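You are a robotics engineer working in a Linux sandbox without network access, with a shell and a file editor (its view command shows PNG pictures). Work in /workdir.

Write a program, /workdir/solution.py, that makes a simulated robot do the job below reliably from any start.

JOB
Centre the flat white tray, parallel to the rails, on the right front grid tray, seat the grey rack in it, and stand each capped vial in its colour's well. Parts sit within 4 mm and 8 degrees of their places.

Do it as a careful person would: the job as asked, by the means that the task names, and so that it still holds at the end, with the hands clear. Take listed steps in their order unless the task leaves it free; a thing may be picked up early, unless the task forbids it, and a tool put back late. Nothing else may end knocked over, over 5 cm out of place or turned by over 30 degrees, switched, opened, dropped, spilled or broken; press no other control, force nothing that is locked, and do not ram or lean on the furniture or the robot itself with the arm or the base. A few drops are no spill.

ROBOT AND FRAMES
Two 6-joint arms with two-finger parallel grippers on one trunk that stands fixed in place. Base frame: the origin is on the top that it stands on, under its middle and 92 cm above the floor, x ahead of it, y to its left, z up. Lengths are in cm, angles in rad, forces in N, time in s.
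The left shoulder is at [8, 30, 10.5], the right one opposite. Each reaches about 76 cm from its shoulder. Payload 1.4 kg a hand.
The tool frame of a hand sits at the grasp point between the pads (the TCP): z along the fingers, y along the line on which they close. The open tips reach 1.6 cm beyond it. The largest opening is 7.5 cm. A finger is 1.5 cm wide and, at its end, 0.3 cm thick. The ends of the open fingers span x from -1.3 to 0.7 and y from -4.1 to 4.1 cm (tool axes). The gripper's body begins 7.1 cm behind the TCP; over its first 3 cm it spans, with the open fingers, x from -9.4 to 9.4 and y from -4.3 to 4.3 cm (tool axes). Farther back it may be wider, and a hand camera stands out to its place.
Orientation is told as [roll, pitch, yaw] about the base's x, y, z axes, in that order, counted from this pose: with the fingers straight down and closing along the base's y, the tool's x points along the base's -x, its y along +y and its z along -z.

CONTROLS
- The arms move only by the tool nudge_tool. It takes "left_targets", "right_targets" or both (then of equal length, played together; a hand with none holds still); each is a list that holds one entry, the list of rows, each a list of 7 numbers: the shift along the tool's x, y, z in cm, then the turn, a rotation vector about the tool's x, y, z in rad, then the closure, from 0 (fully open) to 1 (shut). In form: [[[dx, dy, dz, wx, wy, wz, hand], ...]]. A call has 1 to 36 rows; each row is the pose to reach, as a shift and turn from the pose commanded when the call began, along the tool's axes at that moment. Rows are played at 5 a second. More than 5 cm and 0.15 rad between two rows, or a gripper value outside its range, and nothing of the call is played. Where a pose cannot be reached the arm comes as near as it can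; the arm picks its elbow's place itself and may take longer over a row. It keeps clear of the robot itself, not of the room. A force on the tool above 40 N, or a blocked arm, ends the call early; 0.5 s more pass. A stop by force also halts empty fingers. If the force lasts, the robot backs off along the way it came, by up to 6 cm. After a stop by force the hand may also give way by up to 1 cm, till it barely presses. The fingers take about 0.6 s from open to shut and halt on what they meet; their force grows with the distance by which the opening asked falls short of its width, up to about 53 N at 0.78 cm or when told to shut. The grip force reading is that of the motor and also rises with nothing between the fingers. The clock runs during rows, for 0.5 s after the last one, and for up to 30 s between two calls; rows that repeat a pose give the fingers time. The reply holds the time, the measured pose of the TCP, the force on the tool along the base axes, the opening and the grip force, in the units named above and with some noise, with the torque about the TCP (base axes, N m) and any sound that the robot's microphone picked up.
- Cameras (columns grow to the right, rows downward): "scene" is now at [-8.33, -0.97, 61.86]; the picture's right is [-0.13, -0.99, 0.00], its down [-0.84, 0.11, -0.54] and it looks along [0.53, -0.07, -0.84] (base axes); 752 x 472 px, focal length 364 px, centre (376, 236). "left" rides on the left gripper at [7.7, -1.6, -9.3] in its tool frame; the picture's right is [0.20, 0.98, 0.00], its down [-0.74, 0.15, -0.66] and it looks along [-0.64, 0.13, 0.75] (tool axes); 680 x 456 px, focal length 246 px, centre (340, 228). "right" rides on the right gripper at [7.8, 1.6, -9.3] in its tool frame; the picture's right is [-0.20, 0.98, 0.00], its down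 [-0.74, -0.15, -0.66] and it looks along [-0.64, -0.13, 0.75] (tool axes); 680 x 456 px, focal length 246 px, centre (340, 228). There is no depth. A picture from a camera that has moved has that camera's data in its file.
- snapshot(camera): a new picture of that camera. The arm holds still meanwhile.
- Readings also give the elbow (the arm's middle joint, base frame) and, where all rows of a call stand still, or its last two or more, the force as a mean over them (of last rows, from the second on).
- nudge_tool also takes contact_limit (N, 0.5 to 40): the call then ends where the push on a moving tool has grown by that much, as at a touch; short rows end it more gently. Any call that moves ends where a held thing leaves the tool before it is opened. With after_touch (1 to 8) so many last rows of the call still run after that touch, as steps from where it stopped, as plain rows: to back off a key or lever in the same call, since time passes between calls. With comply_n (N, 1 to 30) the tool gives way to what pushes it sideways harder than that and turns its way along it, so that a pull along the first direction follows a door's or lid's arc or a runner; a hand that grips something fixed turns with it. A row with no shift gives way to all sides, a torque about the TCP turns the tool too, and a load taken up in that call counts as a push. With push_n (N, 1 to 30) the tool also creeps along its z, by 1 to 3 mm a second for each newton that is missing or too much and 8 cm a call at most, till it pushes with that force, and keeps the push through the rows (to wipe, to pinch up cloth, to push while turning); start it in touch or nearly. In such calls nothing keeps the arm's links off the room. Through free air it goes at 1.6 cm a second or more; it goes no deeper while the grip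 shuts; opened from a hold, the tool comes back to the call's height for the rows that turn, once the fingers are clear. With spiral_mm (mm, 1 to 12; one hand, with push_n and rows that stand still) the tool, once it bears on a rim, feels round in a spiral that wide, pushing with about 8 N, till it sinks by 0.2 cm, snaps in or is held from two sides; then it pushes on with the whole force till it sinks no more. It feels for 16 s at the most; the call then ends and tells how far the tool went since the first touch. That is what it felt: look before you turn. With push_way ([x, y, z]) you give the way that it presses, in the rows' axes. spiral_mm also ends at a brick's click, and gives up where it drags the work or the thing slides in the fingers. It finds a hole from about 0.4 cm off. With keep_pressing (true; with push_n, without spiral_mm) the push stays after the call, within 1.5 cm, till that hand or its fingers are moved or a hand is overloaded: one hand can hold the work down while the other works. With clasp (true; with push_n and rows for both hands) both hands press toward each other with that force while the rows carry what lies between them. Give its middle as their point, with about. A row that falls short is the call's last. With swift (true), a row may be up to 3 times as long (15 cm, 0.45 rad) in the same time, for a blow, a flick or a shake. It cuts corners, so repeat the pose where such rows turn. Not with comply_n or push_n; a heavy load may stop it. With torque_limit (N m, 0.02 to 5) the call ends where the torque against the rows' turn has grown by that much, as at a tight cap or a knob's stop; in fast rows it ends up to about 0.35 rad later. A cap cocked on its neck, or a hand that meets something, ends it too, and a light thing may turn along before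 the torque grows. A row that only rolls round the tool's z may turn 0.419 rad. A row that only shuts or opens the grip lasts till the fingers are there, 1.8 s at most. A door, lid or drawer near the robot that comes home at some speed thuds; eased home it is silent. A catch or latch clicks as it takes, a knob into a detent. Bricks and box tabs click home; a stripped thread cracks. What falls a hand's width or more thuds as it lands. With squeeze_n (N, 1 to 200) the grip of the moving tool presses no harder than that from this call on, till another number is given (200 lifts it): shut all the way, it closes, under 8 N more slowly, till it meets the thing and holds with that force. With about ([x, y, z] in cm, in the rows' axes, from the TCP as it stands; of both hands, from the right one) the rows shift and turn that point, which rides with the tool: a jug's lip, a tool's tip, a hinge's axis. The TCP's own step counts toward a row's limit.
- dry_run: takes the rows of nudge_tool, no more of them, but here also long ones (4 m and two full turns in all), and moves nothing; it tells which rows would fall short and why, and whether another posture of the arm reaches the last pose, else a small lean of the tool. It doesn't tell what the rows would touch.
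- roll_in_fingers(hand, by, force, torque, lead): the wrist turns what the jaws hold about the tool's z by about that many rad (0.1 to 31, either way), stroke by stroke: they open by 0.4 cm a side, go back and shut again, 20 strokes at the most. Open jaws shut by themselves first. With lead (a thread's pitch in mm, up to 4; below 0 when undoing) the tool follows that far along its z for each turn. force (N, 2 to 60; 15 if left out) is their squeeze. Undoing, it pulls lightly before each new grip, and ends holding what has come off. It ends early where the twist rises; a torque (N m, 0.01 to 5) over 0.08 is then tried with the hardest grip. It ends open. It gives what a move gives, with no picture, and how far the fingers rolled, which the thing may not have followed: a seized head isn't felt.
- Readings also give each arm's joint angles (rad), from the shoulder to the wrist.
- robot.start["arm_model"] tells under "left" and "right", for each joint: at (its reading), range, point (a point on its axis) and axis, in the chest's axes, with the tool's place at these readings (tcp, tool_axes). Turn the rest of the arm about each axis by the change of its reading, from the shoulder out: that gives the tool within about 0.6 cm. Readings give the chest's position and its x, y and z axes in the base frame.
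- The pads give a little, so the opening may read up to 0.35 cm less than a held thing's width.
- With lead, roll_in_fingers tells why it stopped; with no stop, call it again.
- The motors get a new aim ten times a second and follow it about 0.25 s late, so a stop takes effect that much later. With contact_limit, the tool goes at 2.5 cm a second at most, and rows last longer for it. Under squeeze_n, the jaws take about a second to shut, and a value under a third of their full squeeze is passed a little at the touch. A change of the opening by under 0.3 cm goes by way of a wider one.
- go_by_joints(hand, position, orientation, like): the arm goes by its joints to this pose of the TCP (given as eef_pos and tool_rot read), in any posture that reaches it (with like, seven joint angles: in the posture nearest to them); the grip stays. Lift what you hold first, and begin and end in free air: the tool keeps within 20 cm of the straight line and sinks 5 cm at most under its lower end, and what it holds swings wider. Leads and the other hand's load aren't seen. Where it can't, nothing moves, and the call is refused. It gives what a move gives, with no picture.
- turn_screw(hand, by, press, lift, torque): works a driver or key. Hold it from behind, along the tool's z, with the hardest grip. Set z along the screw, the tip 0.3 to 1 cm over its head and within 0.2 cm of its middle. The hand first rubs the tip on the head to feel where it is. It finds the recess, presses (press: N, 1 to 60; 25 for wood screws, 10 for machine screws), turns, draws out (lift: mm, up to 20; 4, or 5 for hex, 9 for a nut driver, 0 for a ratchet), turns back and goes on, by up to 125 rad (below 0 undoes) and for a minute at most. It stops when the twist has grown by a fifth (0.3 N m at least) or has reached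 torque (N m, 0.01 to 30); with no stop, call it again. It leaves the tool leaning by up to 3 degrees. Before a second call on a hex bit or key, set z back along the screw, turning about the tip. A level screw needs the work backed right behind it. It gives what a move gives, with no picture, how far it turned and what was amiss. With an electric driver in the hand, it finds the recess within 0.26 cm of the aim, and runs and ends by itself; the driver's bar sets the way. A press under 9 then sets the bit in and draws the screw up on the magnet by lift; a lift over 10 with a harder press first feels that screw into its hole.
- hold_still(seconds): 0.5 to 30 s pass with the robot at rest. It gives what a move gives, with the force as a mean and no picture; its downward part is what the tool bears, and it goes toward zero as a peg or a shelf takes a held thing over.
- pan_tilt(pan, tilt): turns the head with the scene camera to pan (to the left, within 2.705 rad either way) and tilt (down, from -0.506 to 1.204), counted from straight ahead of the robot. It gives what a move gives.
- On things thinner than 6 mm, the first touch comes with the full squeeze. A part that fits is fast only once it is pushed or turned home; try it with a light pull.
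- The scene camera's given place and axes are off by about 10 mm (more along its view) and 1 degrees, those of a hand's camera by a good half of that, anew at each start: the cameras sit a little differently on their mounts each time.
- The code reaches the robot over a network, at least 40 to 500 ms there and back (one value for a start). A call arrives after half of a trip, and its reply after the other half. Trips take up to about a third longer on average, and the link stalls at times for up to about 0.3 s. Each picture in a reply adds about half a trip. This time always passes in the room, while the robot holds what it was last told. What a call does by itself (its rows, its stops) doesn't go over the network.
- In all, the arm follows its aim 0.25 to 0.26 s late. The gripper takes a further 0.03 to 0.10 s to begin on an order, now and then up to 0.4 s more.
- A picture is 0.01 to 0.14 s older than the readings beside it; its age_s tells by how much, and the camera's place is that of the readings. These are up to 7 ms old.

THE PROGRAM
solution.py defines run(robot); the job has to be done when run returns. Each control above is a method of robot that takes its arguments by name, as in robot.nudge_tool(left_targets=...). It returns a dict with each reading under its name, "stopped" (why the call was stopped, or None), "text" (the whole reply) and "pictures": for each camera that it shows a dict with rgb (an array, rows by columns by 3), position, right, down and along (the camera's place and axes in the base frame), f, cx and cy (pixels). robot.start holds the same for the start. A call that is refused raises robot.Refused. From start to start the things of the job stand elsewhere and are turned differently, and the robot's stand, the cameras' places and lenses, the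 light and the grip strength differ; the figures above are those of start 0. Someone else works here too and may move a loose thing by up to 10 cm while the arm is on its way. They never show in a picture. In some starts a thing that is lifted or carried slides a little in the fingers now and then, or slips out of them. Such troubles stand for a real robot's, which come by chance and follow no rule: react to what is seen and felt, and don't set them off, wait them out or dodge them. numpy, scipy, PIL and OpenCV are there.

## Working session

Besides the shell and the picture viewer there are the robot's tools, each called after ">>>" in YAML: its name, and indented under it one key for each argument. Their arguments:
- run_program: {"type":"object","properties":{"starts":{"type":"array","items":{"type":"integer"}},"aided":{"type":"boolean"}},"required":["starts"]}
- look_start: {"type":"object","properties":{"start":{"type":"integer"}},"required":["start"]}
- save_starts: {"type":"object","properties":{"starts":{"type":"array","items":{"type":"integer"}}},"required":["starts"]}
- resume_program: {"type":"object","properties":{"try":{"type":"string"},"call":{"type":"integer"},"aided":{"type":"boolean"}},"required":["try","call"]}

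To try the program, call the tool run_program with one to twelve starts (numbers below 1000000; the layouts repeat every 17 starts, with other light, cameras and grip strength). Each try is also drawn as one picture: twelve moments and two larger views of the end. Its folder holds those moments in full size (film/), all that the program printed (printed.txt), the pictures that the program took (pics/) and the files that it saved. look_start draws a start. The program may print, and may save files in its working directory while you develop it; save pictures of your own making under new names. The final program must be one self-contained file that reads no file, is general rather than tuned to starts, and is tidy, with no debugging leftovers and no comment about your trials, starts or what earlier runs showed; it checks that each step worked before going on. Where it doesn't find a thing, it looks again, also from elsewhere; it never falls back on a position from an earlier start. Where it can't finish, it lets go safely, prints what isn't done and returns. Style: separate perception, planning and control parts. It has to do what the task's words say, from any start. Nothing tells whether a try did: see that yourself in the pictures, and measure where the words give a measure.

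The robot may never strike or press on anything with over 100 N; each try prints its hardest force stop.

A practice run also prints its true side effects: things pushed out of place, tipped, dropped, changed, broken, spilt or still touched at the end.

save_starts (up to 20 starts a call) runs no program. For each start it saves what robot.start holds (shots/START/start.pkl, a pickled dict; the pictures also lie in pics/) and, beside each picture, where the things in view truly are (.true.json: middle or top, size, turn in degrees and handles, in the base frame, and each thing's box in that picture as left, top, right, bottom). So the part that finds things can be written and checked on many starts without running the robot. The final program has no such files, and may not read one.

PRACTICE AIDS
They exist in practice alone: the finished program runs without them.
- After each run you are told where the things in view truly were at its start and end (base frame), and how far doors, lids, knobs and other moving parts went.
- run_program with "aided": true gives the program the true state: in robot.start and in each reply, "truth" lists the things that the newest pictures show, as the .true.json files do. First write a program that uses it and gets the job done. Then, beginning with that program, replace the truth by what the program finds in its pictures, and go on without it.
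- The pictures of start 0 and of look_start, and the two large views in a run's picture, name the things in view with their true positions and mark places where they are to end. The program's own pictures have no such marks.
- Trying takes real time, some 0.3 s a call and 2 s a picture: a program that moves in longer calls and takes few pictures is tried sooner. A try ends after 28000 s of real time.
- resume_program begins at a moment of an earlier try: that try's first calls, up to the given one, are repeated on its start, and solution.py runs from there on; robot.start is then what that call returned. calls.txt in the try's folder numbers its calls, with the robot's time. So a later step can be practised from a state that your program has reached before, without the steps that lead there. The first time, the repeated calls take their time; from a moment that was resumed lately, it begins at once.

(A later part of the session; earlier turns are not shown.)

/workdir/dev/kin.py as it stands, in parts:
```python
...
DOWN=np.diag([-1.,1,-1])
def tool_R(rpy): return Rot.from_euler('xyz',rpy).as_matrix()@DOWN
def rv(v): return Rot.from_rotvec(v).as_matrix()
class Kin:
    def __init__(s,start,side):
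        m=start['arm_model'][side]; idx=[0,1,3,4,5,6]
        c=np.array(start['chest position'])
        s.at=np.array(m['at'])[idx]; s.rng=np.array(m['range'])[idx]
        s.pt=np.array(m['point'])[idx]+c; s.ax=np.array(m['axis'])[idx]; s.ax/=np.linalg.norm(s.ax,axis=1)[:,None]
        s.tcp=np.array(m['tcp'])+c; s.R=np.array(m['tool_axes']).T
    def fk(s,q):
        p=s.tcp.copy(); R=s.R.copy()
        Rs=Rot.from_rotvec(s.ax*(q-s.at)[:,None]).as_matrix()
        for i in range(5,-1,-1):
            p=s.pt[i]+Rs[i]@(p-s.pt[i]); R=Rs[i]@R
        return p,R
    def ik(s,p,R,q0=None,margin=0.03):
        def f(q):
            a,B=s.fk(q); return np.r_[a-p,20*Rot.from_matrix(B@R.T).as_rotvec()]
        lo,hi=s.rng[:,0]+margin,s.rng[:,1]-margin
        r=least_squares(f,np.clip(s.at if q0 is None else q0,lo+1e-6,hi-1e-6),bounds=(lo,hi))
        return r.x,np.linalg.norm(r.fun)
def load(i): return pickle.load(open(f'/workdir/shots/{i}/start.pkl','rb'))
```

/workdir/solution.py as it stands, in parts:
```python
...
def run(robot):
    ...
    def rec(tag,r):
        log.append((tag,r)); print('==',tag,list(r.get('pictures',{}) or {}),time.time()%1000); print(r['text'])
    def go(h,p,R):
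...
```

View /workdir/runs/003_start3/film.png

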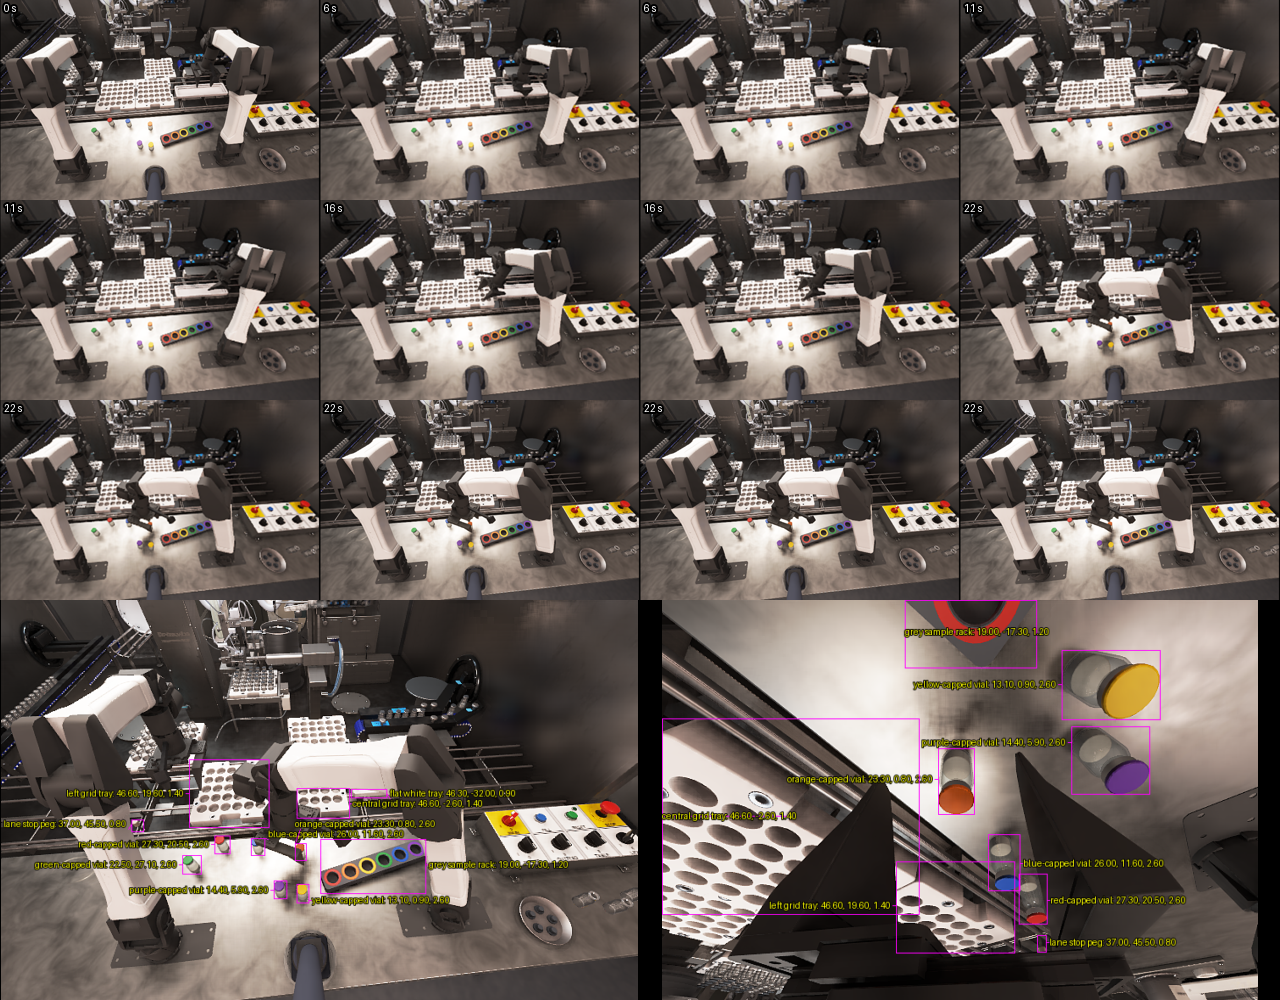

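```bash
cd /workdir; cat > dev/mont.py <<'E'
import sys,glob
from PIL import Image, ImageDraw
def mont(files,out,cols=2,scale=1.0,rot=True):
    ims=[Image.open(f).convert('RGB') for f in files]
    ims=[im.rotate(180) if rot and im.size[0]==680 else im for im in ims]
    w=int(max(i.size[0] for i in ims)*scale);h=int(max(i.size[1] for i in ims)*scale)
    M=Image.new('RGB',(w*cols,h*((len(ims)+cols-1)//cols)))
    for j,(im,f) in enumerate(zip(ims,files)):
        im=im.resize((int(im.size[0]*scale),int(im.size[1]*scale)),Image.LANCZOS)
        ImageDraw.Draw(im).text((3,3),f.split('/')[-1],fill=(0,255,0))
        M.paste(im,((j%cols)*w,(j//cols)*h))
    M.save(out)
if __name__=='__main__':
    run=glob.glob(f'/workdir/runs/{int(sys.argv[1]):03d}_*')[0]
    cols=int(sys.argv[2]);scale=float(sys.argv[3])
    fs=[f for n in sys.argv[4:] for f in sorted(glob.glob(f'{run}/pics/{int(n):03d}_*.png'))]
    mont(fs,'/workdir/pics/a.png',cols,scale)
E
python3 dev/mont.py 3 2 1 5 11 13 15 23 25 28 30
```

```text
(no output)
```

View /workdir/pics/a.png

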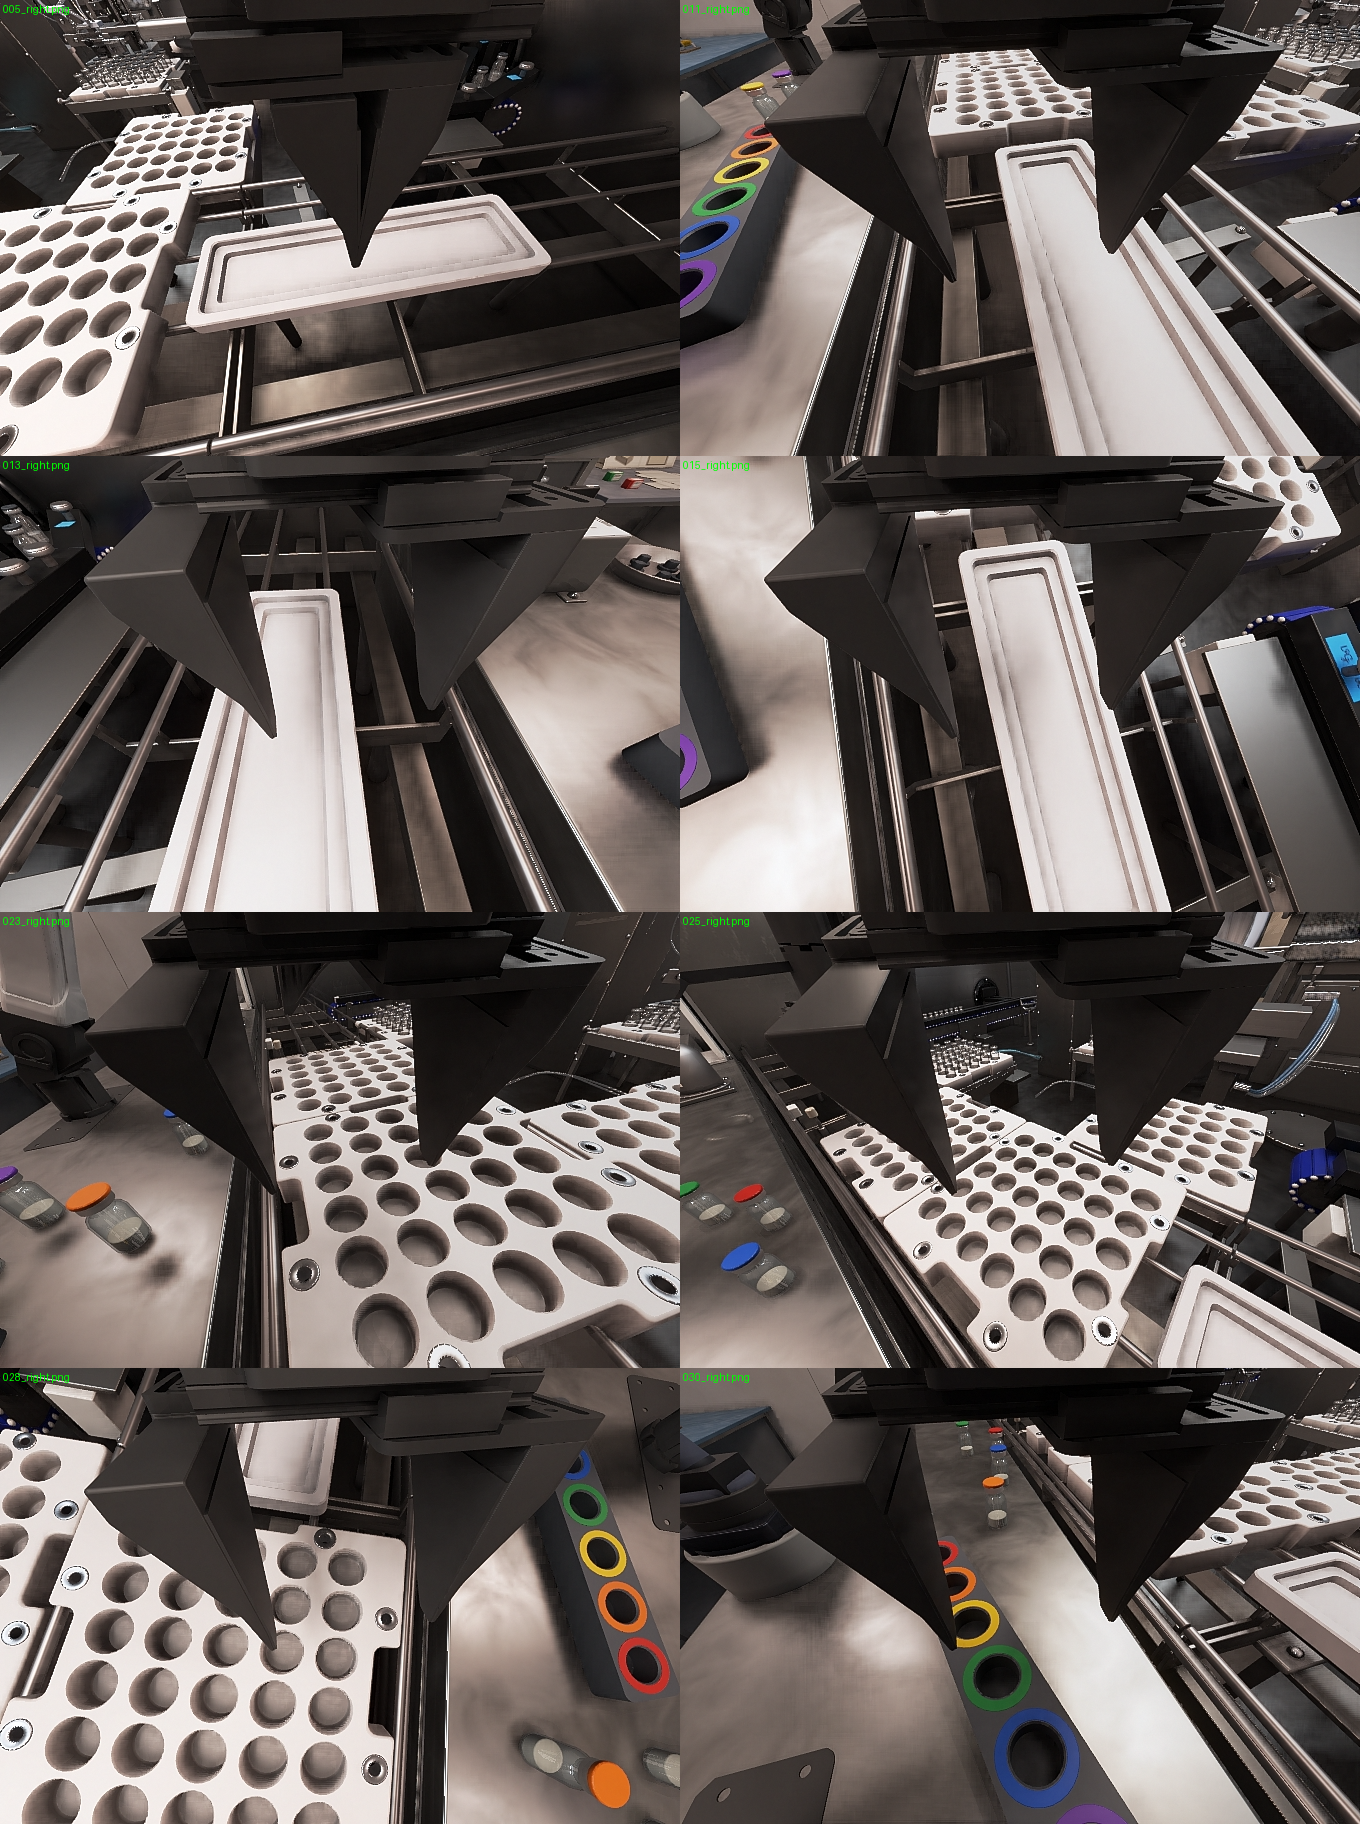

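```bash
cd /workdir/dev; cat > v0.py <<'E'
import numpy as np, cv2, pickle, glob
from kin import *
from scipy.ndimage import map_coordinates
np.set_printoptions(precision=3,suppress=True,linewidth=200)
class View:
    def __init__(s,pic):
        s.rgb=pic['rgb']; s.p=np.array(pic['position'],float)
        s.R=Rot.from_matrix(np.array([pic['right'],pic['down'],pic['along']]).T).as_matrix()
        s.f=pic['f']; s.c=np.array([pic['cx'],pic['cy']])-0.5
        s.gray=cv2.cvtColor(s.rgb,cv2.COLOR_RGB2GRAY).astype(np.float32)
    def project(s,P):
        Q=(P-s.p)@s.R; return Q[...,:2]/np.maximum(Q[...,2:],1e-3)*s.f+s.c
    def rays(s,uv):
        uv=np.asarray(uv,float); return np.concatenate([(uv-s.c)/s.f,np.ones(uv.shape[:-1]+(1,))],-1)@s.R.T
    def plane(s,uv,z):
        d=s.rays(uv); return s.p+d*((z-s.p[2])/d[...,2:])
    def top(s,c,z,hx,hy,res):
        X,Y=np.meshgrid(c[0]+np.arange(hx,-hx-1e-6,-res),c[1]+np.arange(hy,-hy-1e-6,-res),indexing='ij')
        uv=s.project(np.stack([X,Y,0*X+z],-1)).astype(np.float32)
        return cv2.remap(s.rgb,uv[...,0],uv[...,1],cv2.INTER_CUBIC)
def holes(v):
    g=cv2.GaussianBlur(v.gray,(0,0),0.8)
    bg=cv2.morphologyEx(g,cv2.MORPH_CLOSE,cv2.getStructuringElement(cv2.MORPH_RECT,(75,75)))
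    m=((g<0.86*bg)&(bg>120)).astype(np.uint8)
    out=[]
    for c in cv2.findContours(m,cv2.RETR_LIST,cv2.CHAIN_APPROX_NONE)[0]:
        if len(c)<20: continue
        P=v.plane(c[:,0],2.8)[:,:2].astype(np.float32)
        (x,y),(a,b),_=cv2.fitEllipse(P)
        if 2.0<a<3.4 and 2.0<b<3.8 and abs(cv2.contourArea(P)/(a*b*np.pi/4)-1)<0.04: out.append((x,y,a,b))
    return np.array(out)
def lattice(H,pitch=np.array([3.6,3.25])):
    best={}
    for s0 in range(len(H)):
        idx={s0:(0,0)};st=[s0]
        while st:
            i=st.pop()
            for d in ((1,0),(-1,0),(0,1),(0,-1)):
                e=np.linalg.norm(H[:,:2]-H[i,:2]-pitch*d,axis=1);j=e.argmin()
                if e[j]<0.9 and j not in idx: idx[j]=(idx[i][0]+d[0],idx[i][1]+d[1]);st.append(j)
        if len(idx)>len(best):best=idx
    return best
def runlog(n): return pickle.load(open(glob.glob(f'/workdir/runs/{n:03d}_*')[0]+'/log.pkl','rb'))
def edges(v,P,N,reach,img=None):
    img=v.gray if img is None else img
    uv=v.project(P); T=np.cross([0,0,1],N); t=v.project(P+0.01*T)-uv; n=np.c_[t[:,1],-t[:,0]]; n/=np.linalg.norm(n,axis=1)[:,None]+1e-9
    n*=np.sign(((v.project(P+0.01*N)-uv)*n).sum(1))[:,None]
    o=np.arange(-reach-1,reach+1.01,0.25); S=uv[:,None]+n[:,None]*o[None,:,None]
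    pr=map_coordinates(img,[S[...,1],S[...,0]],order=3,mode='nearest')
    d=pr[:,8:]-pr[:,:-8]; k=d.argmax(1); st=d.max(1)
    h,w=img.shape; ok=(uv[:,0]>4)&(uv[:,0]<w-5)&(uv[:,1]>4)&(uv[:,1]<h-5)&(k>0)&(k<d.shape[1]-1)
    return uv+n*o[4:-4][k][:,None],n,st*ok
E
cat > t1.py <<'E'
from v0 import *
log=runlog(3); G=np.array([46.6,-2.6]); views=[]
for tag,r in log:
    if 'right_eef_pos' in r: last=r
    if tag[0]=='snap' and tag[1]=='right':
        v=View(r['pictures']['right']); H=holes(v)
        if len(H)<6: continue
        H=H[(abs(H[:,:2]-G)<12).all(1)]
        if len(H)<6: continue
        L=lattice(H)
        if len(L)<10: continue
        I=np.array(list(L.values()))*[3.6,3.25]; Q=H[list(L),:2]
        off=(Q-I).mean(0)-G-[0,1.625]; sh=np.round(off/[3.6,3.25])*[3.6,3.25]
        W=np.c_[I+sh+G+[0,1.625],np.full(len(I),2.8)]; uv=v.project(np.c_[Q,W[:,2]])
        v.R0,v.p0=v.R.copy(),v.p.copy(); v.tcp=np.array(last['right_eef_pos']); v.last=last
        def f(x):
            v.R=rv(x[:3])@v.R0; v.p=v.tcp+x[3:]+rv(x[:3])@(v.p0-v.tcp); return (v.project(W)-uv).ravel()
        s=least_squares(f,np.zeros(6),loss='soft_l1');f(s.x);v.x=s.x
        print(v.tcp,len(L),np.degrees(s.x[:3]),s.x[3:],np.std(s.fun),W.min(0)[:2]-G,W.max(0)[:2]-G); views.append(v)
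# joint fit
a=np.linspace(0,2*np.pi,24,endpoint=False); N1=np.c_[np.cos(a),np.sin(a),0*a]
IJ=np.array([(i,j-2.5,t) for i in range(-2,3) for j in range(6) for t in (0,1)])
def model(g):
    C=np.c_[G[0]+IJ[:,0]*3.6+IJ[:,2]*g[3],G[1]+IJ[:,1]*g[0]+IJ[:,2]*g[2],np.full(len(IJ),2.8)]
    return (C[:,None]+g[1]*N1).reshape(-1,3),np.tile(N1,(len(C),1))
def setv(v,x,k):
    v.R=rv(x[:3])@v.R0; v.p=v.tcp+x[3:]+rv(x[:3])@(v.p0-v.tcp); v.f=k[0]; v.c=k[1:3]
X=np.r_[3.25,1.35,22.2,0,246,339.5,227.5,0,np.concatenate([v.x for v in views])]
for it in range(4):
    P,N=model(X); obs=[]
    for i,v in enumerate(views):
        setv(v,X[8+6*i:14+6*i],X[4:8]); q,n,st=edges(v,P,N,2.5); ok=(st>25)&(np.linalg.norm(P-v.p,axis=1)<32); obs.append((ok,q[ok],n[ok]))
    def f(X):
        P,_=model(X);o=[]
        for i,(v,(ok,q,n)) in enumerate(zip(views,obs)):
            setv(v,X[8+6*i:14+6*i],X[4:8]); u=v.project(P[ok]); d=(u-v.c)/v.f; u=u+(u-v.c)*X[7]*(d**2).sum(1)[:,None]; o.append(((u-q)*n).sum(1))
        return np.concatenate(o)
    s=least_squares(f,X,loss='cauchy',f_scale=0.4,x_scale='jac');X=s.x;print(X[:8],np.median(abs(s.fun)),len(s.fun))
f(X)
for i,v in enumerate(views): print(v.tcp,np.degrees(X[8+6*i:11+6*i]),X[11+6*i:14+6*i])
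pickle.dump(views,open('views3.pkl','wb'))
cv2.imwrite('../pics/a.png',np.hstack([v.top(G,2.8,14,14,0.05) for v in views[-5:-2]])[...,::-1])
E
python3 t1.py
```

```text
[ 39.8  -29.42  12.48] 17 [2.36  0.841 3.029] [ 1.427  0.63  -0.889] 0.13319688933815935 [-7.2   -8.125] [7.2   4.875]
[ 39.8  -29.37  12.47] 17 [2.324 0.851 2.982] [ 1.418  0.609 -0.882] 0.1354242150980912 [-7.2   -8.125] [7.2   4.875]
[ 39.79 -29.36  12.52] 17 [2.355 0.837 2.953] [ 1.412  0.602 -0.892] 0.13703714446282236 [-7.2   -8.125] [7.2   4.875]
[37.44 -6.82 12.08] 19 [1.761 2.136 2.268] [ 1.049  0.835 -0.585] 0.1691362764379614 [-7.2   -8.125] [7.2   8.125]
[39.58 -5.63  9.32] 23 [0.587 1.305 1.717] [-0.244  1.065 -0.635] 0.4157441152940307 [-7.2   -8.125] [7.2   8.125]
[40.64 -7.37 16.35] 29 [1.199 1.065 4.558] [ 0.822 -1.92  -0.573] 0.20474181187440083 [ -7.2   -11.375] [7.2   4.875]
[39.38 -6.62  8.75] 15 [ 1.767 -0.596  3.522] [ 0.266 -0.674 -1.202] 0.3710199919136975 [-7.2   -4.875] [7.2   4.875]
[22.62 -4.05 10.49] 14 [-0.153  1.712  2.939] [ 4.014 -2.233 -0.614] 0.11062225238069215 [ -3.6   -11.375] [10.8   -4.875]
[21.88 -1.12  7.13] 10 [-0.372  2.048  2.421] [ 3.919 -2.337 -0.732] 0.10583732450580091 [ -3.6   -11.375] [ 7.2   -4.875]
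[  3.203   1.41   21.816  -0.005 246.48  339.892 227.526   0.001] 0.15809056980605152 3489
[  3.201   1.412  21.797  -0.002 246.222 339.754 227.204   0.001] 0.18145401398551558 3637
[  3.201   1.412  21.796  -0.001 246.194 339.739 227.37    0.001] 0.19630581143863024 3649
[  3.2     1.412  21.797  -0.003 246.193 339.75  227.49    0.001] 0.19725033074945414 3648
[ 39.8  -29.42  12.48] [1.913 0.391 2.595] [ 1.272  1.005 -0.907]
[ 39.8  -29.37  12.47] [1.881 0.423 2.577] [ 1.274  0.975 -0.895]
[ 39.79 -29.36  12.52] [1.904 0.356 2.529] [ 1.256  0.978 -0.916]
[37.44 -6.82 12.08] [1.904 1.311 2.398] [ 1.073  0.875 -0.893]
[39.58 -5.63  9.32] [0.19  1.008 1.548] [-0.239  1.25  -0.779]
[40.64 -7.37 16.35] [0.573 0.462 4.306] [ 0.731 -1.59  -0.758]
[39.38 -6.62  8.75] [ 1.354 -0.971  3.513] [ 0.289 -0.628 -1.315]
[22.62 -4.05 10.49] [-0.065  1.318  3.102] [ 4.315 -2.145 -0.996]
[21.88 -1.12  7.13] [-0.264  1.517  2.559] [ 4.313 -2.282 -1.144]
```

```bash
cd /workdir/dev; cat > t2.py <<'E'
from v0 import *
views=pickle.load(open('views3.pkl','rb'));G=np.array([46.6,-2.6])
o=[]
for i,sh in ((3,0),(5,-3.2),(6,0),(4,0)):
    res=0.04
    im=views[i].top(G+[0,sh],2.8,14,14,res).copy()
    def px(x,y): return (int(round((14-y)/res)),int(round((14-x)/res)))
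    cv2.rectangle(im,px(11.6,11),px(-11.6,-11),(255,0,0),1)
    for a in range(-2,3):
        for b in range(6): cv2.circle(im,px(a*3.6,(b-2.5)*3.2),int(1.41/res),(0,255,0),1)
    o.append(im)
cv2.imwrite('../pics/a.png',np.vstack([np.hstack(o[:2]),np.hstack(o[2:])])[...,::-1])
E
python3 t2.py
```

```text
(no output)
```

View /workdir/pics/a.png

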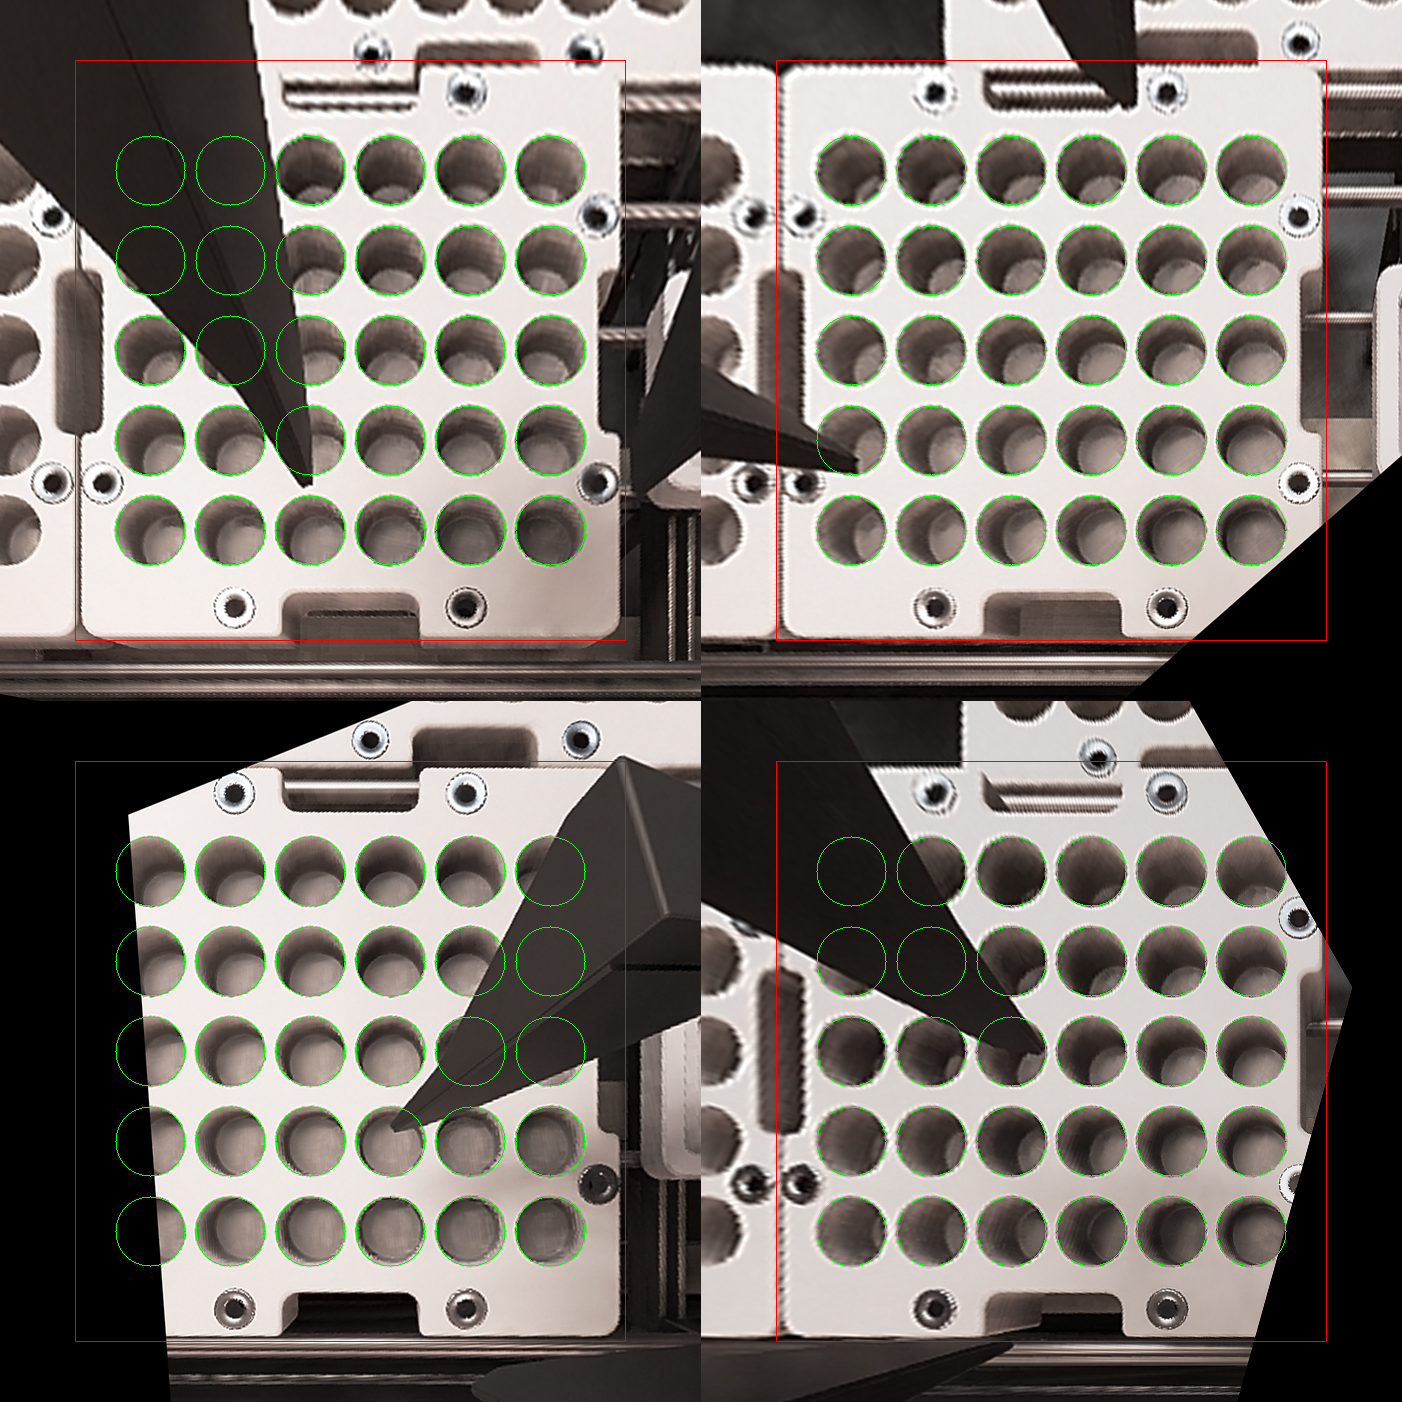

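```bash
cd /workdir; (sed -e '/^def load/d' dev/kin.py; cat <<'E'
import time
def ori(yaw,tilt): return rv([0,0,np.radians(yaw)])@DOWN@rv([0,np.radians(tilt),0])
def run(robot):
    log=[]; rng=np.random.default_rng(int(robot.start['pictures']['scene']['f']*10))
    def rec(tag,r): log.append((tag,r))
    def go(h,p,R,q):
        try:
            r=robot.go_by_joints(hand=h,position=list(map(float,p)),orientation=list(map(float,Rot.from_matrix(R@DOWN.T).as_euler('xyz'))),like=list(map(float,np.insert(q,2,0))))
            rec(('go',h,p,R,q),r); return True
        except robot.Refused as e:
            print('refused',p,q,e); return False
    def snap(c): rec(('snap',c),robot.snapshot(camera=c))
    rec(('start',),robot.start)
    print(type(robot.start['truth']))
    T=robot.start['truth']; T=T['things'] if isinstance(T,dict) else T
    G=np.array([t['centre'] for t in T if t['name'].startswith('central')][0])
    for h,sg,N in (('right',-1,26),('left',1,14)):
        k=Kin(robot.start,h); U,_,V=np.linalg.svd(k.R); k.R=U@V; n=0
        while n<N:
            p=np.array([rng.uniform(18,46),sg*rng.uniform(-8,42),rng.uniform(13,19)])
            d=G-p; yaw=np.degrees(np.arctan2(d[1]+8,d[0]+2))+rng.uniform(-40,40)
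            R=ori(yaw,rng.uniform(-25,25)); q,e=k.ik(p,R,margin=0.1)
            if e>0.01 or q[2]<0.3 or np.linalg.norm(d[:2]+[0,10])>36: continue
            if go(h,p,R,q): snap(h); n+=1
        if h=='right':
            p=np.array([38,G[1]-8,13.]);R=ori(45,-10);q,e=k.ik(p,R);go(h,p,R,q);snap(h)
            amp=np.array([.03,.03,.04,.1,.1,.16])
            for s in [.25,.5,.75,1,1.05,1.1,.75,.5,0,-.25,-.5,-.75,-1,-1.05,-1.1,-.5,0,0.5,1]:
                qq=q+amp*s; p2,R2=k.fk(qq)
                row=np.r_[R.T@(p2-p),Rot.from_matrix(R.T@R2).as_rotvec()]
                r=robot.nudge_tool(right_targets=[[list(map(float,row*a))+[0] for a in (.5,1)]]); rec(('step',h,p2,R2,qq),r); p,R=p2,R2
                if s in(1.1,-1.1,0): 
                    rec(('hold',h,p2,R2,qq),robot.hold_still(seconds=2)); snap(h)
        p=np.array([20,sg*50,22.]);R=ori(sg*55,-10);q,e=k.ik(p,R);go(h,p,R,q);snap(h)
    for pan,tilt in ((0,0.95),(-0.9,0.7),(0.9,0.7),(0,0.3)):
        rec(('head',),robot.pan_tilt(pan=pan,tilt=tilt)); snap('scene')
    pickle.dump(log,open('log.pkl','wb'))
E
) > solution.py
```

```text
(no output)
```

>>> run_program:
  starts: [10,2,9]
  aided: true

```text
start 10: the program ran to its end; ended at 140 s after 121 calls; force stops 0; side effects: none; picture: runs/004_start10/film.png
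truly, at the start (base frame, cm): flat white tray middle [46.3, -22.0, 0.9], turned -90.0 degrees; grey sample rack middle [14.6, -1.1, 1.2], turned -86.0 degrees; red-capped vial middle [15.0, 18.2, 2.6], turned 124.0 degrees; purple-capped vial middle [24.9, 28.4, 2.6], turned -82.0 degrees; yellow-capped vial middle [23.1, 21.8, 2.6], turned -67.0 degrees; blue-capped vial middle [24.4, 3.7, 2.6], turned -67.0 degrees; orange-capped vial middle [24.5, 9.8, 2.6], turned -85.0 degrees; left grid tray middle [46.6, 29.6, 1.4], turned -90.0 degrees; central grid tray middle [46.6, 7.4, 1.4], turned -90.0 degrees; infeed switch middle [17.8, -42.5, 7.1], turned to 0.0 degrees (shut 0.0, open 60.0); fill button middle [25.2, -51.0, 6.8], slid to -0.0 (shut 0.0, open 0.4); lane stop peg middle [37.0, 55.5, 0.8], slid to 0.0 (shut 0.0, open 2.5); outfeed switch middle [17.8, -51.0, 7.1], turned to 0.0 degrees (shut 0.0, open 60.0); glass vial middle [64.3, 48.1, 1.9], turned -151.0 degrees; reset button middle [25.2, -59.4, 6.8], slid to -0.0 (shut 0.0, open 0.4); glass vial middle [64.3, 51.3, 1.9], turned 172.0 degrees
truly, at the end (base frame, cm): flat white tray middle [46.3, -22.0, 0.9], turned -90.0 degrees; outfeed switch middle [17.8, -51.0, 7.1], turned to 0.0 degrees (shut 0.0, open 60.0); fill button middle [25.2, -51.0, 6.8], slid to -0.0 (shut 0.0, open 0.4); infeed switch middle [17.8, -42.5, 7.1], turned to 0.0 degrees (shut 0.0, open 60.0); main switch middle [25.2, -42.5, 7.1], turned to 60.0 degrees (shut 0.0, open 60.0); turntable switch middle [17.8, -59.4, 7.1], turned to 0.0 degrees (shut 0.0, open 60.0); reset button middle [25.2, -59.4, 6.8], slid to -0.0 (shut 0.0, open 0.4); emergency stop button middle [25.2, -67.9, 8.8], slid to 0.0 (shut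 0.0, open 0.8); light switch middle [17.8, -67.9, 7.1], turned to 60.0 degrees (shut 0.0, open 60.0); glass vial middle [6.0, -52.0, 2.4], turned -102.0 degrees; lane stop peg middle [37.0, 55.5, 0.8], slid to 0.0 (shut 0.0, open 2.5); glass vial middle [4.0, -58.0, 2.4], turned -65.0 degrees; glass vial middle [6.0, -64.0, 2.4], turned -28.0 degrees; left grid tray middle [46.6, 29.6, 1.4], turned -90.0 degrees
truly, parts that move: infeed switch turns from 0 (shut) to 60 (open) degrees: 0 at the start, 0 to 0 on the way, 0 at the end; fill button slides from 0 (shut) to 4 (open) mm: -0 at the start, -0 to -0 on the way, -0 at the end; lane stop peg slides from 0 (shut) to 25 (open) mm: 0 at the start, 0 to 0 on the way, 0 at the end; outfeed switch turns from 0 (shut) to 60 (open) degrees: 0 at the start, 0 to 0 on the way, 0 at the end; reset button slides from 0 (shut) to 4 (open) mm: -0 at the start, -0 to -0 on the way, -0 at the end; main switch turns from 0 (shut) to 60 (open) degrees: 60 at the start, 60 to 60 on the way, 60 at the end; turntable switch turns from 0 (shut) to 60 (open) degrees: 0 at the start, 0 to 0 on the way, 0 at the end; emergency stop button slides from 0 (shut) to 8 (open) mm: 0 at the start, 0 to 0 on the way, 0 at the end
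<class 'list'>

start 2: the program ran to its end; ended at 119 s after 121 calls; force stops 0; side effects: none; picture: runs/004_start2/film.png
truly, at the start (base frame, cm): flat white tray middle [46.3, -37.0, 0.9], turned -90.0 degrees; grey sample rack middle [21.0, -21.2, 1.2], turned -73.0 degrees; green-capped vial middle [9.7, 9.7, 2.6], turned -121.0 degrees; red-capped vial middle [25.6, 6.6, 2.6], turned 57.0 degrees; purple-capped vial middle [19.0, 12.8, 2.6], turned -117.0 degrees; yellow-capped vial middle [13.7, 0.9, 2.6], turned -125.0 degrees; blue-capped vial middle [26.1, -2.0, 2.6], turned -105.0 degrees; orange-capped vial middle [19.7, -0.6, 2.6], turned -61.0 degrees; lane stop peg middle [37.0, 40.5, 0.8], slid to 0.0 (shut 0.0, open 2.5); left grid tray middle [46.6, 14.6, 1.4], turned -90.0 degrees; central grid tray middle [46.6, -7.6, 1.4], turned -90.0 degrees; glass vial middle [64.3, 33.1, 1.9], turned -151.0 degrees; glass vial middle [64.3, 36.3, 1.9], turned 172.0 degrees; glass vial middle [64.3, 39.6, 1.9], turned 135.0 degrees; glass vial middle [67.9, 33.1, 1.9], turned 71.0 degrees; glass vial middle [67.9, 36.3, 1.9], turned 34.0 degrees
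truly, at the end (base frame, cm): flat white tray middle [46.3, -37.0, 0.9], turned -90.0 degrees; infeed switch middle [17.8, -57.5, 7.1], turned to 0.0 degrees (shut 0.0, open 60.0); main switch middle [25.2, -57.5, 7.1], turned to 60.0 degrees (shut 0.0, open 60.0); outfeed switch middle [17.8, -66.0, 7.1], turned to 0.0 degrees (shut 0.0, open 60.0); fill button middle [25.2, -66.0, 6.8], slid to -0.0 (shut 0.0, open 0.4); rubber stopper middle [5.2, -56.7, 0.9], turned -90.0 degrees; rubber stopper middle [4.4, -54.1, 0.9], turned -90.0 degrees; turntable switch middle [17.8, -74.4, 7.1], turned to 0.0 degrees (shut 0.0, open 60.0); steel dish middle [3.0, -56.0, 0.9], turned -90.0 degrees; rubber stopper middle [3.0, -58.3, 0.9], turned -90.0 degrees; rubber stopper middle [1.6, -54.1, 0.9], turned -90.0 degrees; reset button middle [25.2, -74.4, 6.8], slid to -0.0 (shut 0.0, open 0.4); glass vial middle [6.0, -67.0, 2.4], turned -102.0 degrees; rubber stopper middle [0.8, -56.7, 0.9], turned -90.0 degrees; lane stop peg middle [37.0, 40.5, 0.8], slid to 0.0 (shut 0.0, open 2.5); glass vial middle [4.0, -73.0, 2.4], turned -65.0 degrees
truly, parts that move: lane stop peg slides from 0 (shut) to 25 (open) mm: 0 at the start, 0 to 0 on the way, 0 at the end; main switch turns from 0 (shut) to 60 (open) degrees: 60 at the start, 60 to 60 on the way, 60 at the end; infeed switch turns from 0 (shut) to 60 (open) degrees: 0 at the start, 0 to 0 on the way, 0 at the end; outfeed switch turns from 0 (shut) to 60 (open) degrees: 0 at the start, 0 to 0 on the way, 0 at the end; fill button slides from 0 (shut) to 4 (open) mm: -0 at the start, -0 to -0 on the way, -0 at the end; turntable switch turns from 0 (shut) to 60 (open) degrees: 0 at the start, 0 to 0 on the way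, 0 at the end; reset button slides from 0 (shut) to 4 (open) mm: -0 at the start, -0 to -0 on the way, -0 at the end
<class 'list'>

start 9: the program ran to its end; ended at 103 s after 121 calls; force stops 0; side effects: none; picture: runs/004_start9/film.png
truly, at the start (base frame, cm): flat white tray middle [46.3, -32.0, 0.9], turned -90.0 degrees; grey sample rack middle [19.3, -21.3, 1.2], turned -98.0 degrees; green-capped vial middle [11.2, 15.5, 2.6], turned -78.0 degrees; red-capped vial middle [19.7, 22.2, 2.6], turned -76.0 degrees; purple-capped vial middle [25.5, 27.7, 2.6], turned -70.0 degrees; yellow-capped vial middle [27.1, -0.1, 2.6], turned 168.0 degrees; blue-capped vial middle [21.1, 12.8, 2.6], turned -90.0 degrees; orange-capped vial middle [19.5, 7.1, 2.6], turned -123.0 degrees; left grid tray middle [46.6, 19.6, 1.4], turned -90.0 degrees; lane stop peg middle [37.0, 45.5, 0.8], slid to 0.0 (shut 0.0, open 2.5); main switch middle [25.2, -52.5, 7.1], turned to 60.0 degrees (shut 0.0, open 60.0); glass vial middle [64.3, 38.1, 1.9], turned -151.0 degrees; glass vial middle [64.3, 41.3, 1.9], turned 172.0 degrees; central grid tray middle [46.6, -2.6, 1.4], turned -90.0 degrees; glass vial middle [67.9, 38.1, 1.9], turned 71.0 degrees; glass vial middle [67.9, 41.3, 1.9], turned 34.0 degrees
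truly, at the end (base frame, cm): flat white tray middle [46.3, -32.0, 0.9], turned -90.0 degrees; infeed switch middle [17.8, -52.5, 7.1], turned to 0.0 degrees (shut 0.0, open 60.0); main switch middle [25.2, -52.5, 7.1], turned to 60.0 degrees (shut 0.0, open 60.0); outfeed switch middle [17.8, -61.0, 7.1], turned to 0.0 degrees (shut 0.0, open 60.0); fill button middle [25.2, -61.0, 6.8], slid to -0.0 (shut 0.0, open 0.4); turntable switch middle [17.8, -69.4, 7.1], turned to 0.0 degrees (shut 0.0, open 60.0); reset button middle [25.2, -69.4, 6.8], slid to -0.0 (shut 0.0, open 0.4); rubber stopper middle [5.2, -51.7, 0.9], turned -90.0 degrees; glass vial middle [6.0, -62.0, 2.4], turned -102.0 degrees; rubber stopper middle [3.0, -53.3, 0.9], turned -90.0 degrees; steel dish middle [3.0, -51.0, 0.9], turned -90.0 degrees; lane stop peg middle [37.0, 45.5, 0.8], slid to 0.0 (shut 0.0, open 2.5); glass vial middle [4.0, -68.0, 2.4], turned -65.0 degrees; emergency stop button middle [25.2, -77.9, 8.8], slid to 0.0 (shut 0.0, open 0.8); glass vial middle [6.0, -74.0, 2.4], turned -28.0 degrees
truly, parts that move: lane stop peg slides from 0 (shut) to 25 (open) mm: 0 at the start, 0 to 0 on the way, 0 at the end; main switch turns from 0 (shut) to 60 (open) degrees: 60 at the start, 60 to 60 on the way, 60 at the end; infeed switch turns from 0 (shut) to 60 (open) degrees: 0 at the start, 0 to 0 on the way, 0 at the end; outfeed switch turns from 0 (shut) to 60 (open) degrees: 0 at the start, 0 to 0 on the way, 0 at the end; fill button slides from 0 (shut) to 4 (open) mm: -0 at the start, -0 to -0 on the way, -0 at the end; turntable switch turns from 0 (shut) to 60 (open) degrees: 0 at the start, 0 to 0 on the way, 0 at the end; reset button slides from 0 (shut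) to 4 (open) mm: -0 at the start, -0 to -0 on the way, -0 at the end; emergency stop button slides from 0 (shut) to 8 (open) mm: 0 at the start, 0 to 0 on the way, 0 at the end
<class 'list'>
```

```bash
cd /workdir; ls runs
```

```text
002_start1
003_start3
004_start10
004_start2
004_start9
```

```bash
cd /workdir/dev; cat > t3.py <<'E'
from v0 import *
from mont import mont
import sys
for st in (10,9):
    log=pickle.load(open(f'../runs/004_start{st}/log.pkl','rb')); K={h:Kin(log[0][1],h) for h in ('left','right')}
    prev=None;n=0
    for tag,r in log:
        if tag[0] in('go','step','hold'):
            h=tag[1]; q=np.delete(r[h+'_joint angles'],2)
            q2,_=K[h].ik(np.array(r[h+'_eef_pos']),tool_R(r[h+'_tool_rot']),q,0)
            n+=1
            if prev is not None and (tag[0]!='go' or n<9): print(tag[0],np.round((tag[4]-prev)*1000).astype(int),np.round((tag[4]-q2)*1000).astype(int),np.round((q2-q)*1000).astype(int),r[h+'_wrist_force'])
            prev=tag[4]
fs=sorted(glob.glob('../runs/004_start10/pics/*scene.png'))[1:]
mont(fs,'../pics/a.png',2,0.9)
E
python3 t3.py
```

```text
go [-395  433 -664  -29  -96 -485] [  9  16 -37  10 -24 -46] [ 0  2 -2  4  1  0] [-3.9, -3.7, -3.3]
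go [ 509 -399  572  107  268 1280] [  0 -14  31   6  40 103] [ 0  0  1  0 -1  0] [0.3, 2.6, 0.1]
go [ -473    88  -221    34  -310 -1592] [ -2  20 -21  20 -33 -99] [ 0  0  0  0  1 -1] [-2.5, -3.2, -3.1]
go [-246 -218  408  -72  -29 -563] [ -2 -19  19 -27 -16 -71] [ 0  0 -2  1  0  1] [1.7, 0.4, 1.1]
go [ 479  183 -224  100  120  796] [ -5  19 -28  30  28  86] [ 1 -1  0 -1 -1  1] [-3.2, -2.5, -2.2]
go [  58 -415  312  -23  238 1219] [  6  -7  22 -15  27  99] [ 1  1 -1  0  1  0] [2.2, 0.9, 0.9]
go [   26    46    68  -342  -260 -1074] [  6   9  15 -39 -27 -99] [0 0 1 0 1 1] [0.4, 0.5, 1.7]
step [ 7  7 10 25 25 40] [  7  26 -16  18  13  16] [ 0 -4  7 -2 -1  1] [-3.8, -3.2, -2.8]
step [ 8  8 10 25 25 40] [ 5 20  2 14 12 20] [ 1 -2  1 -2  1  1] [-0.4, -1.6, 0.8]
step [ 7  7 10 25 25 40] [ 5 18 13 20 12 18] [ 0  0 -1  1  0 -1] [-3.0, -1.4, -0.3]
step [ 8  8 10 25 25 40] [ 5 20 -7 42 11 16] [-1 -2  2 -1  0 -1] [0.5, 0.7, -0.3]
step [1 1 2 5 5 8] [  4  21 -17  48   8  13] [ 1 -1  4 -3  1  1] [1.5, 0.5, 0.0]
step [2 2 2 5 5 8] [  5  21 -14  51  10  13] [ 1  1  1 -1  1 -1] [-0.5, -1.3, 0.6]
hold [0 0 0 0 0 0] [  5  21 -14  50  10  10] [ 1  1  1 -1  1  0] [0.5, 0.3, 0.6]
step [-11 -11 -14 -35 -35 -56] [  0  14 -21  20 -11 -13] [ 1 -2  2 -1  1  0] [-3.7, -2.4, -2.0]
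step [ -7  -7 -10 -25 -25 -40] [ -4   9  -4   2 -11 -17] [ 0 -2  5 -2 -1  0] [-3.1, -2.9, -1.8]
step [-15 -15 -20 -50 -50 -80] [ -7  -6 -19 -20 -17 -22] [ 1 -1  0  0  0  1] [-2.1, -0.9, -2.2]
hold [0 0 0 0 0 0] [ -6  -6 -16 -14  -9 -11] [ 1  2 -3  0  2  1] [-1.1, -0.1, -1.0]
step [ -7  -7 -10 -25 -25 -40] [ -5 -12 -28  -9  -9 -15] [ 0  0 -1  0  0  0] [-1.7, -1.9, -1.0]
step [ -8  -8 -10 -25 -25 -40] [ -7 -17 -28 -10 -13 -20] [ 0 -1  2 -1  2  3] [-0.3, -0.9, -1.5]
step [ -7  -7 -10 -25 -25 -40] [ -3 -23 -31 -11 -12 -15] [ 1  2 -2  1  1  0] [-1.3, -0.5, -1.8]
step [ -8  -8 -10 -25 -25 -40] [ -5 -15 -23  -6 -16 -15] [ 0 -1 -1  1  1  0] [1.5, 1.2, -0.1]
step [-1 -1 -2 -5 -5 -8] [ -5 -15   1  -9 -13 -13] [0 1 1 0 1 0] [0.5, 1.4, 0.1]
step [-2 -2 -2 -5 -5 -8] [ -5 -17  -2 -14 -10 -11] [ 0  1 -1  0  0 -2] [-0.1, 0.8, -1.2]
hold [0 0 0 0 0 0] [ -5 -15  -4 -12  -9  -8] [ 0 -1  1  0 -1  0] [0.0, 0.8, -1.1]
step [18 18 24 60 60 96] [ 7  2  5 20 17 24] [ 0 -3  6 -4  0 -1] [0.0, 0.0, 1.5]
step [15 15 20 50 50 80] [ 4 11 21 13 14 24] [1 0 1 0 2 1] [0.7, 0.1, 0.8]
hold [0 0 0 0 0 0] [ 4  9 21  5  8 16] [ 1  2 -4  2  1  0] [0.9, 0.8, 1.9]
step [15 15 20 50 50 80] [ 6 14 25  7 17 23] [-1  4 -4  1 -2  0] [-0.8, -1.0, 0.1]
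step [15 15 20 50 50 80] [  8  28 -11  43  20  23] [ 1 -1  4 -1 -1 -1] [0.8, 0.5, 0.0]
go [ 546  462 -507   86   78  160] [ -5  17 -31  36  29  25] [ 1  0 -2  0  1  1] [-3.1, -1.5, -2.4]
go [ 239 -439  484    9   84  392] [ 5 -8 27 -4 24 53] [-1 -1  2 -1 -1  0] [1.2, 0.0, 1.5]
go [ 11   0  75  89  10 295] [ 7 -8 17 18 12 63] [0 0 0 1 0 0] [1.7, 1.3, 1.5]
go [-391  135 -199   20   15 -975] [  -3   21  -27   18    6 -102] [-1 -1  1  1 -1 -1] [-2.2, -2.6, -2.6]
go [ 201  241 -280 -334  196 1322] [  3  20 -25 -27  30 106] [0 1 0 1 0 0] [-2.8, -2.9, -1.8]
go [ 109 -576  566  219 -197 -444] [ 10  -5  23  12 -23 -49] [ 1 -1 -1  0  1  0] [0.8, -0.2, 0.4]
go [-225  147  -71 -189 -212 -679] [ -8  11 -21 -32 -39 -96] [1 0 0 0 0 1] [-1.2, -1.9, -1.7]
step [ 7  8 10 25 25 40] [ 5 22 -8 14 12 16] [-1  0  1 -2  1  0] [-1.0, -1.1, -0.1]
step [ 8  8 10 25 25 40] [ 5 23  1 20 12 17] [ 0  0  2 -1  0  1] [0.3, -0.9, 0.4]
step [ 7  8 10 25 25 40] [ 9 16 12 15 16 17] [0 0 1 0 0 1] [-0.7, -0.5, 0.9]
step [ 8  8 10 25 25 40] [ 7 17 15 14 15 17] [1 0 1 0 0 1] [1.3, -1.1, 1.2]
step [1 1 2 5 5 8] [ 6 19 12 14  8 15] [ 0  0  1 -1  1  0] [-0.3, -0.7, 0.3]
step [2 2 2 5 5 8] [ 6 18 14 13 11 14] [ 0  0 -1  1  0  2] [1.3, 0.2, 1.3]
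hold [0 0 0 0 0 0] [ 5 19  7 13 11 12] [ 1 -2  2  0 -1  1] [0.4, -0.4, 0.1]
step [-11 -11 -14 -35 -35 -56] [ -1   9  -6 -16 -13 -18] [-1 -2  3 -2  1 -1] [-0.9, -0.6, -1.4]
step [ -7  -8 -10 -25 -25 -40] [ -6   1 -15 -12 -10 -16] [-1  1  1 -2 -1 -1] [-1.7, 0.5, -0.2]
step [-15 -15 -20 -50 -50 -80] [ -8 -14 -11 -25 -19 -24] [1 0 0 0 0 0] [-1.3, -0.2, -1.4]
hold [0 0 0 0 0 0] [ -6 -14  -8 -21  -8 -10] [0 0 0 0 0 0] [-1.9, 0.1, -1.7]
step [ -7  -8 -10 -25 -25 -40] [ -8 -21 -14 -22 -13 -14] [-1  0 -1  1  1 -1] [0.3, -1.1, -2.1]
step [ -8  -8 -10 -25 -25 -40] [ -8 -27 -17 -18 -12 -19] [ 1 -1  0 -1  1  1] [1.1, 0.9, -1.0]
step [ -7  -8 -10 -25 -25 -40] [ -6 -27 -16 -15 -10 -13] [ 0 -1  0 -2  2  0] [0.3, 0.2, -1.6]
step [ -8  -8 -10 -25 -25 -40] [ -9 -36  -3 -25 -14 -16] [ 1  1 -2  3  0  0] [-0.5, 0.8, -1.5]
step [-1 -1 -2 -5 -5 -8] [-10 -33  -4 -22 -13 -14] [ 0  2 -3  2 -1  0] [-0.8, 0.1, -1.6]
step [-2 -2 -2 -5 -5 -8] [ -6 -27  -7 -16 -12 -15] [ 0  0  0 -1  0 -2] [0.1, 0.9, -0.2]
hold [0 0 0 0 0 0] [ -6 -26  -7 -15 -13 -16] [ 0  1  0  0  1 -1] [1.7, 0.7, -1.8]
step [18 18 24 60 60 96] [  5 -10  18  19  15  27] [ 2  0 -1  1  2  2] [2.8, 1.0, 1.6]
step [15 15 20 50 50 80] [ 5  3 19 15 12 24] [ 1  2 -2  2  1 -1] [1.3, 0.9, 0.3]
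hold [0 0 0 0 0 0] [ 5  6 13 14  5 11] [-1 -1  1 -1  1  2] [1.4, 0.7, 2.1]
step [15 15 20 50 50 80] [ 4 21 15 19 15 22] [ 0 -2  1 -1 -1 -1] [1.5, -0.2, 1.2]
step [15 15 20 50 50 80] [ 4 23  8 18 12 17] [ 1 -1  1 -1 -1  1] [1.4, -0.7, 2.0]
```

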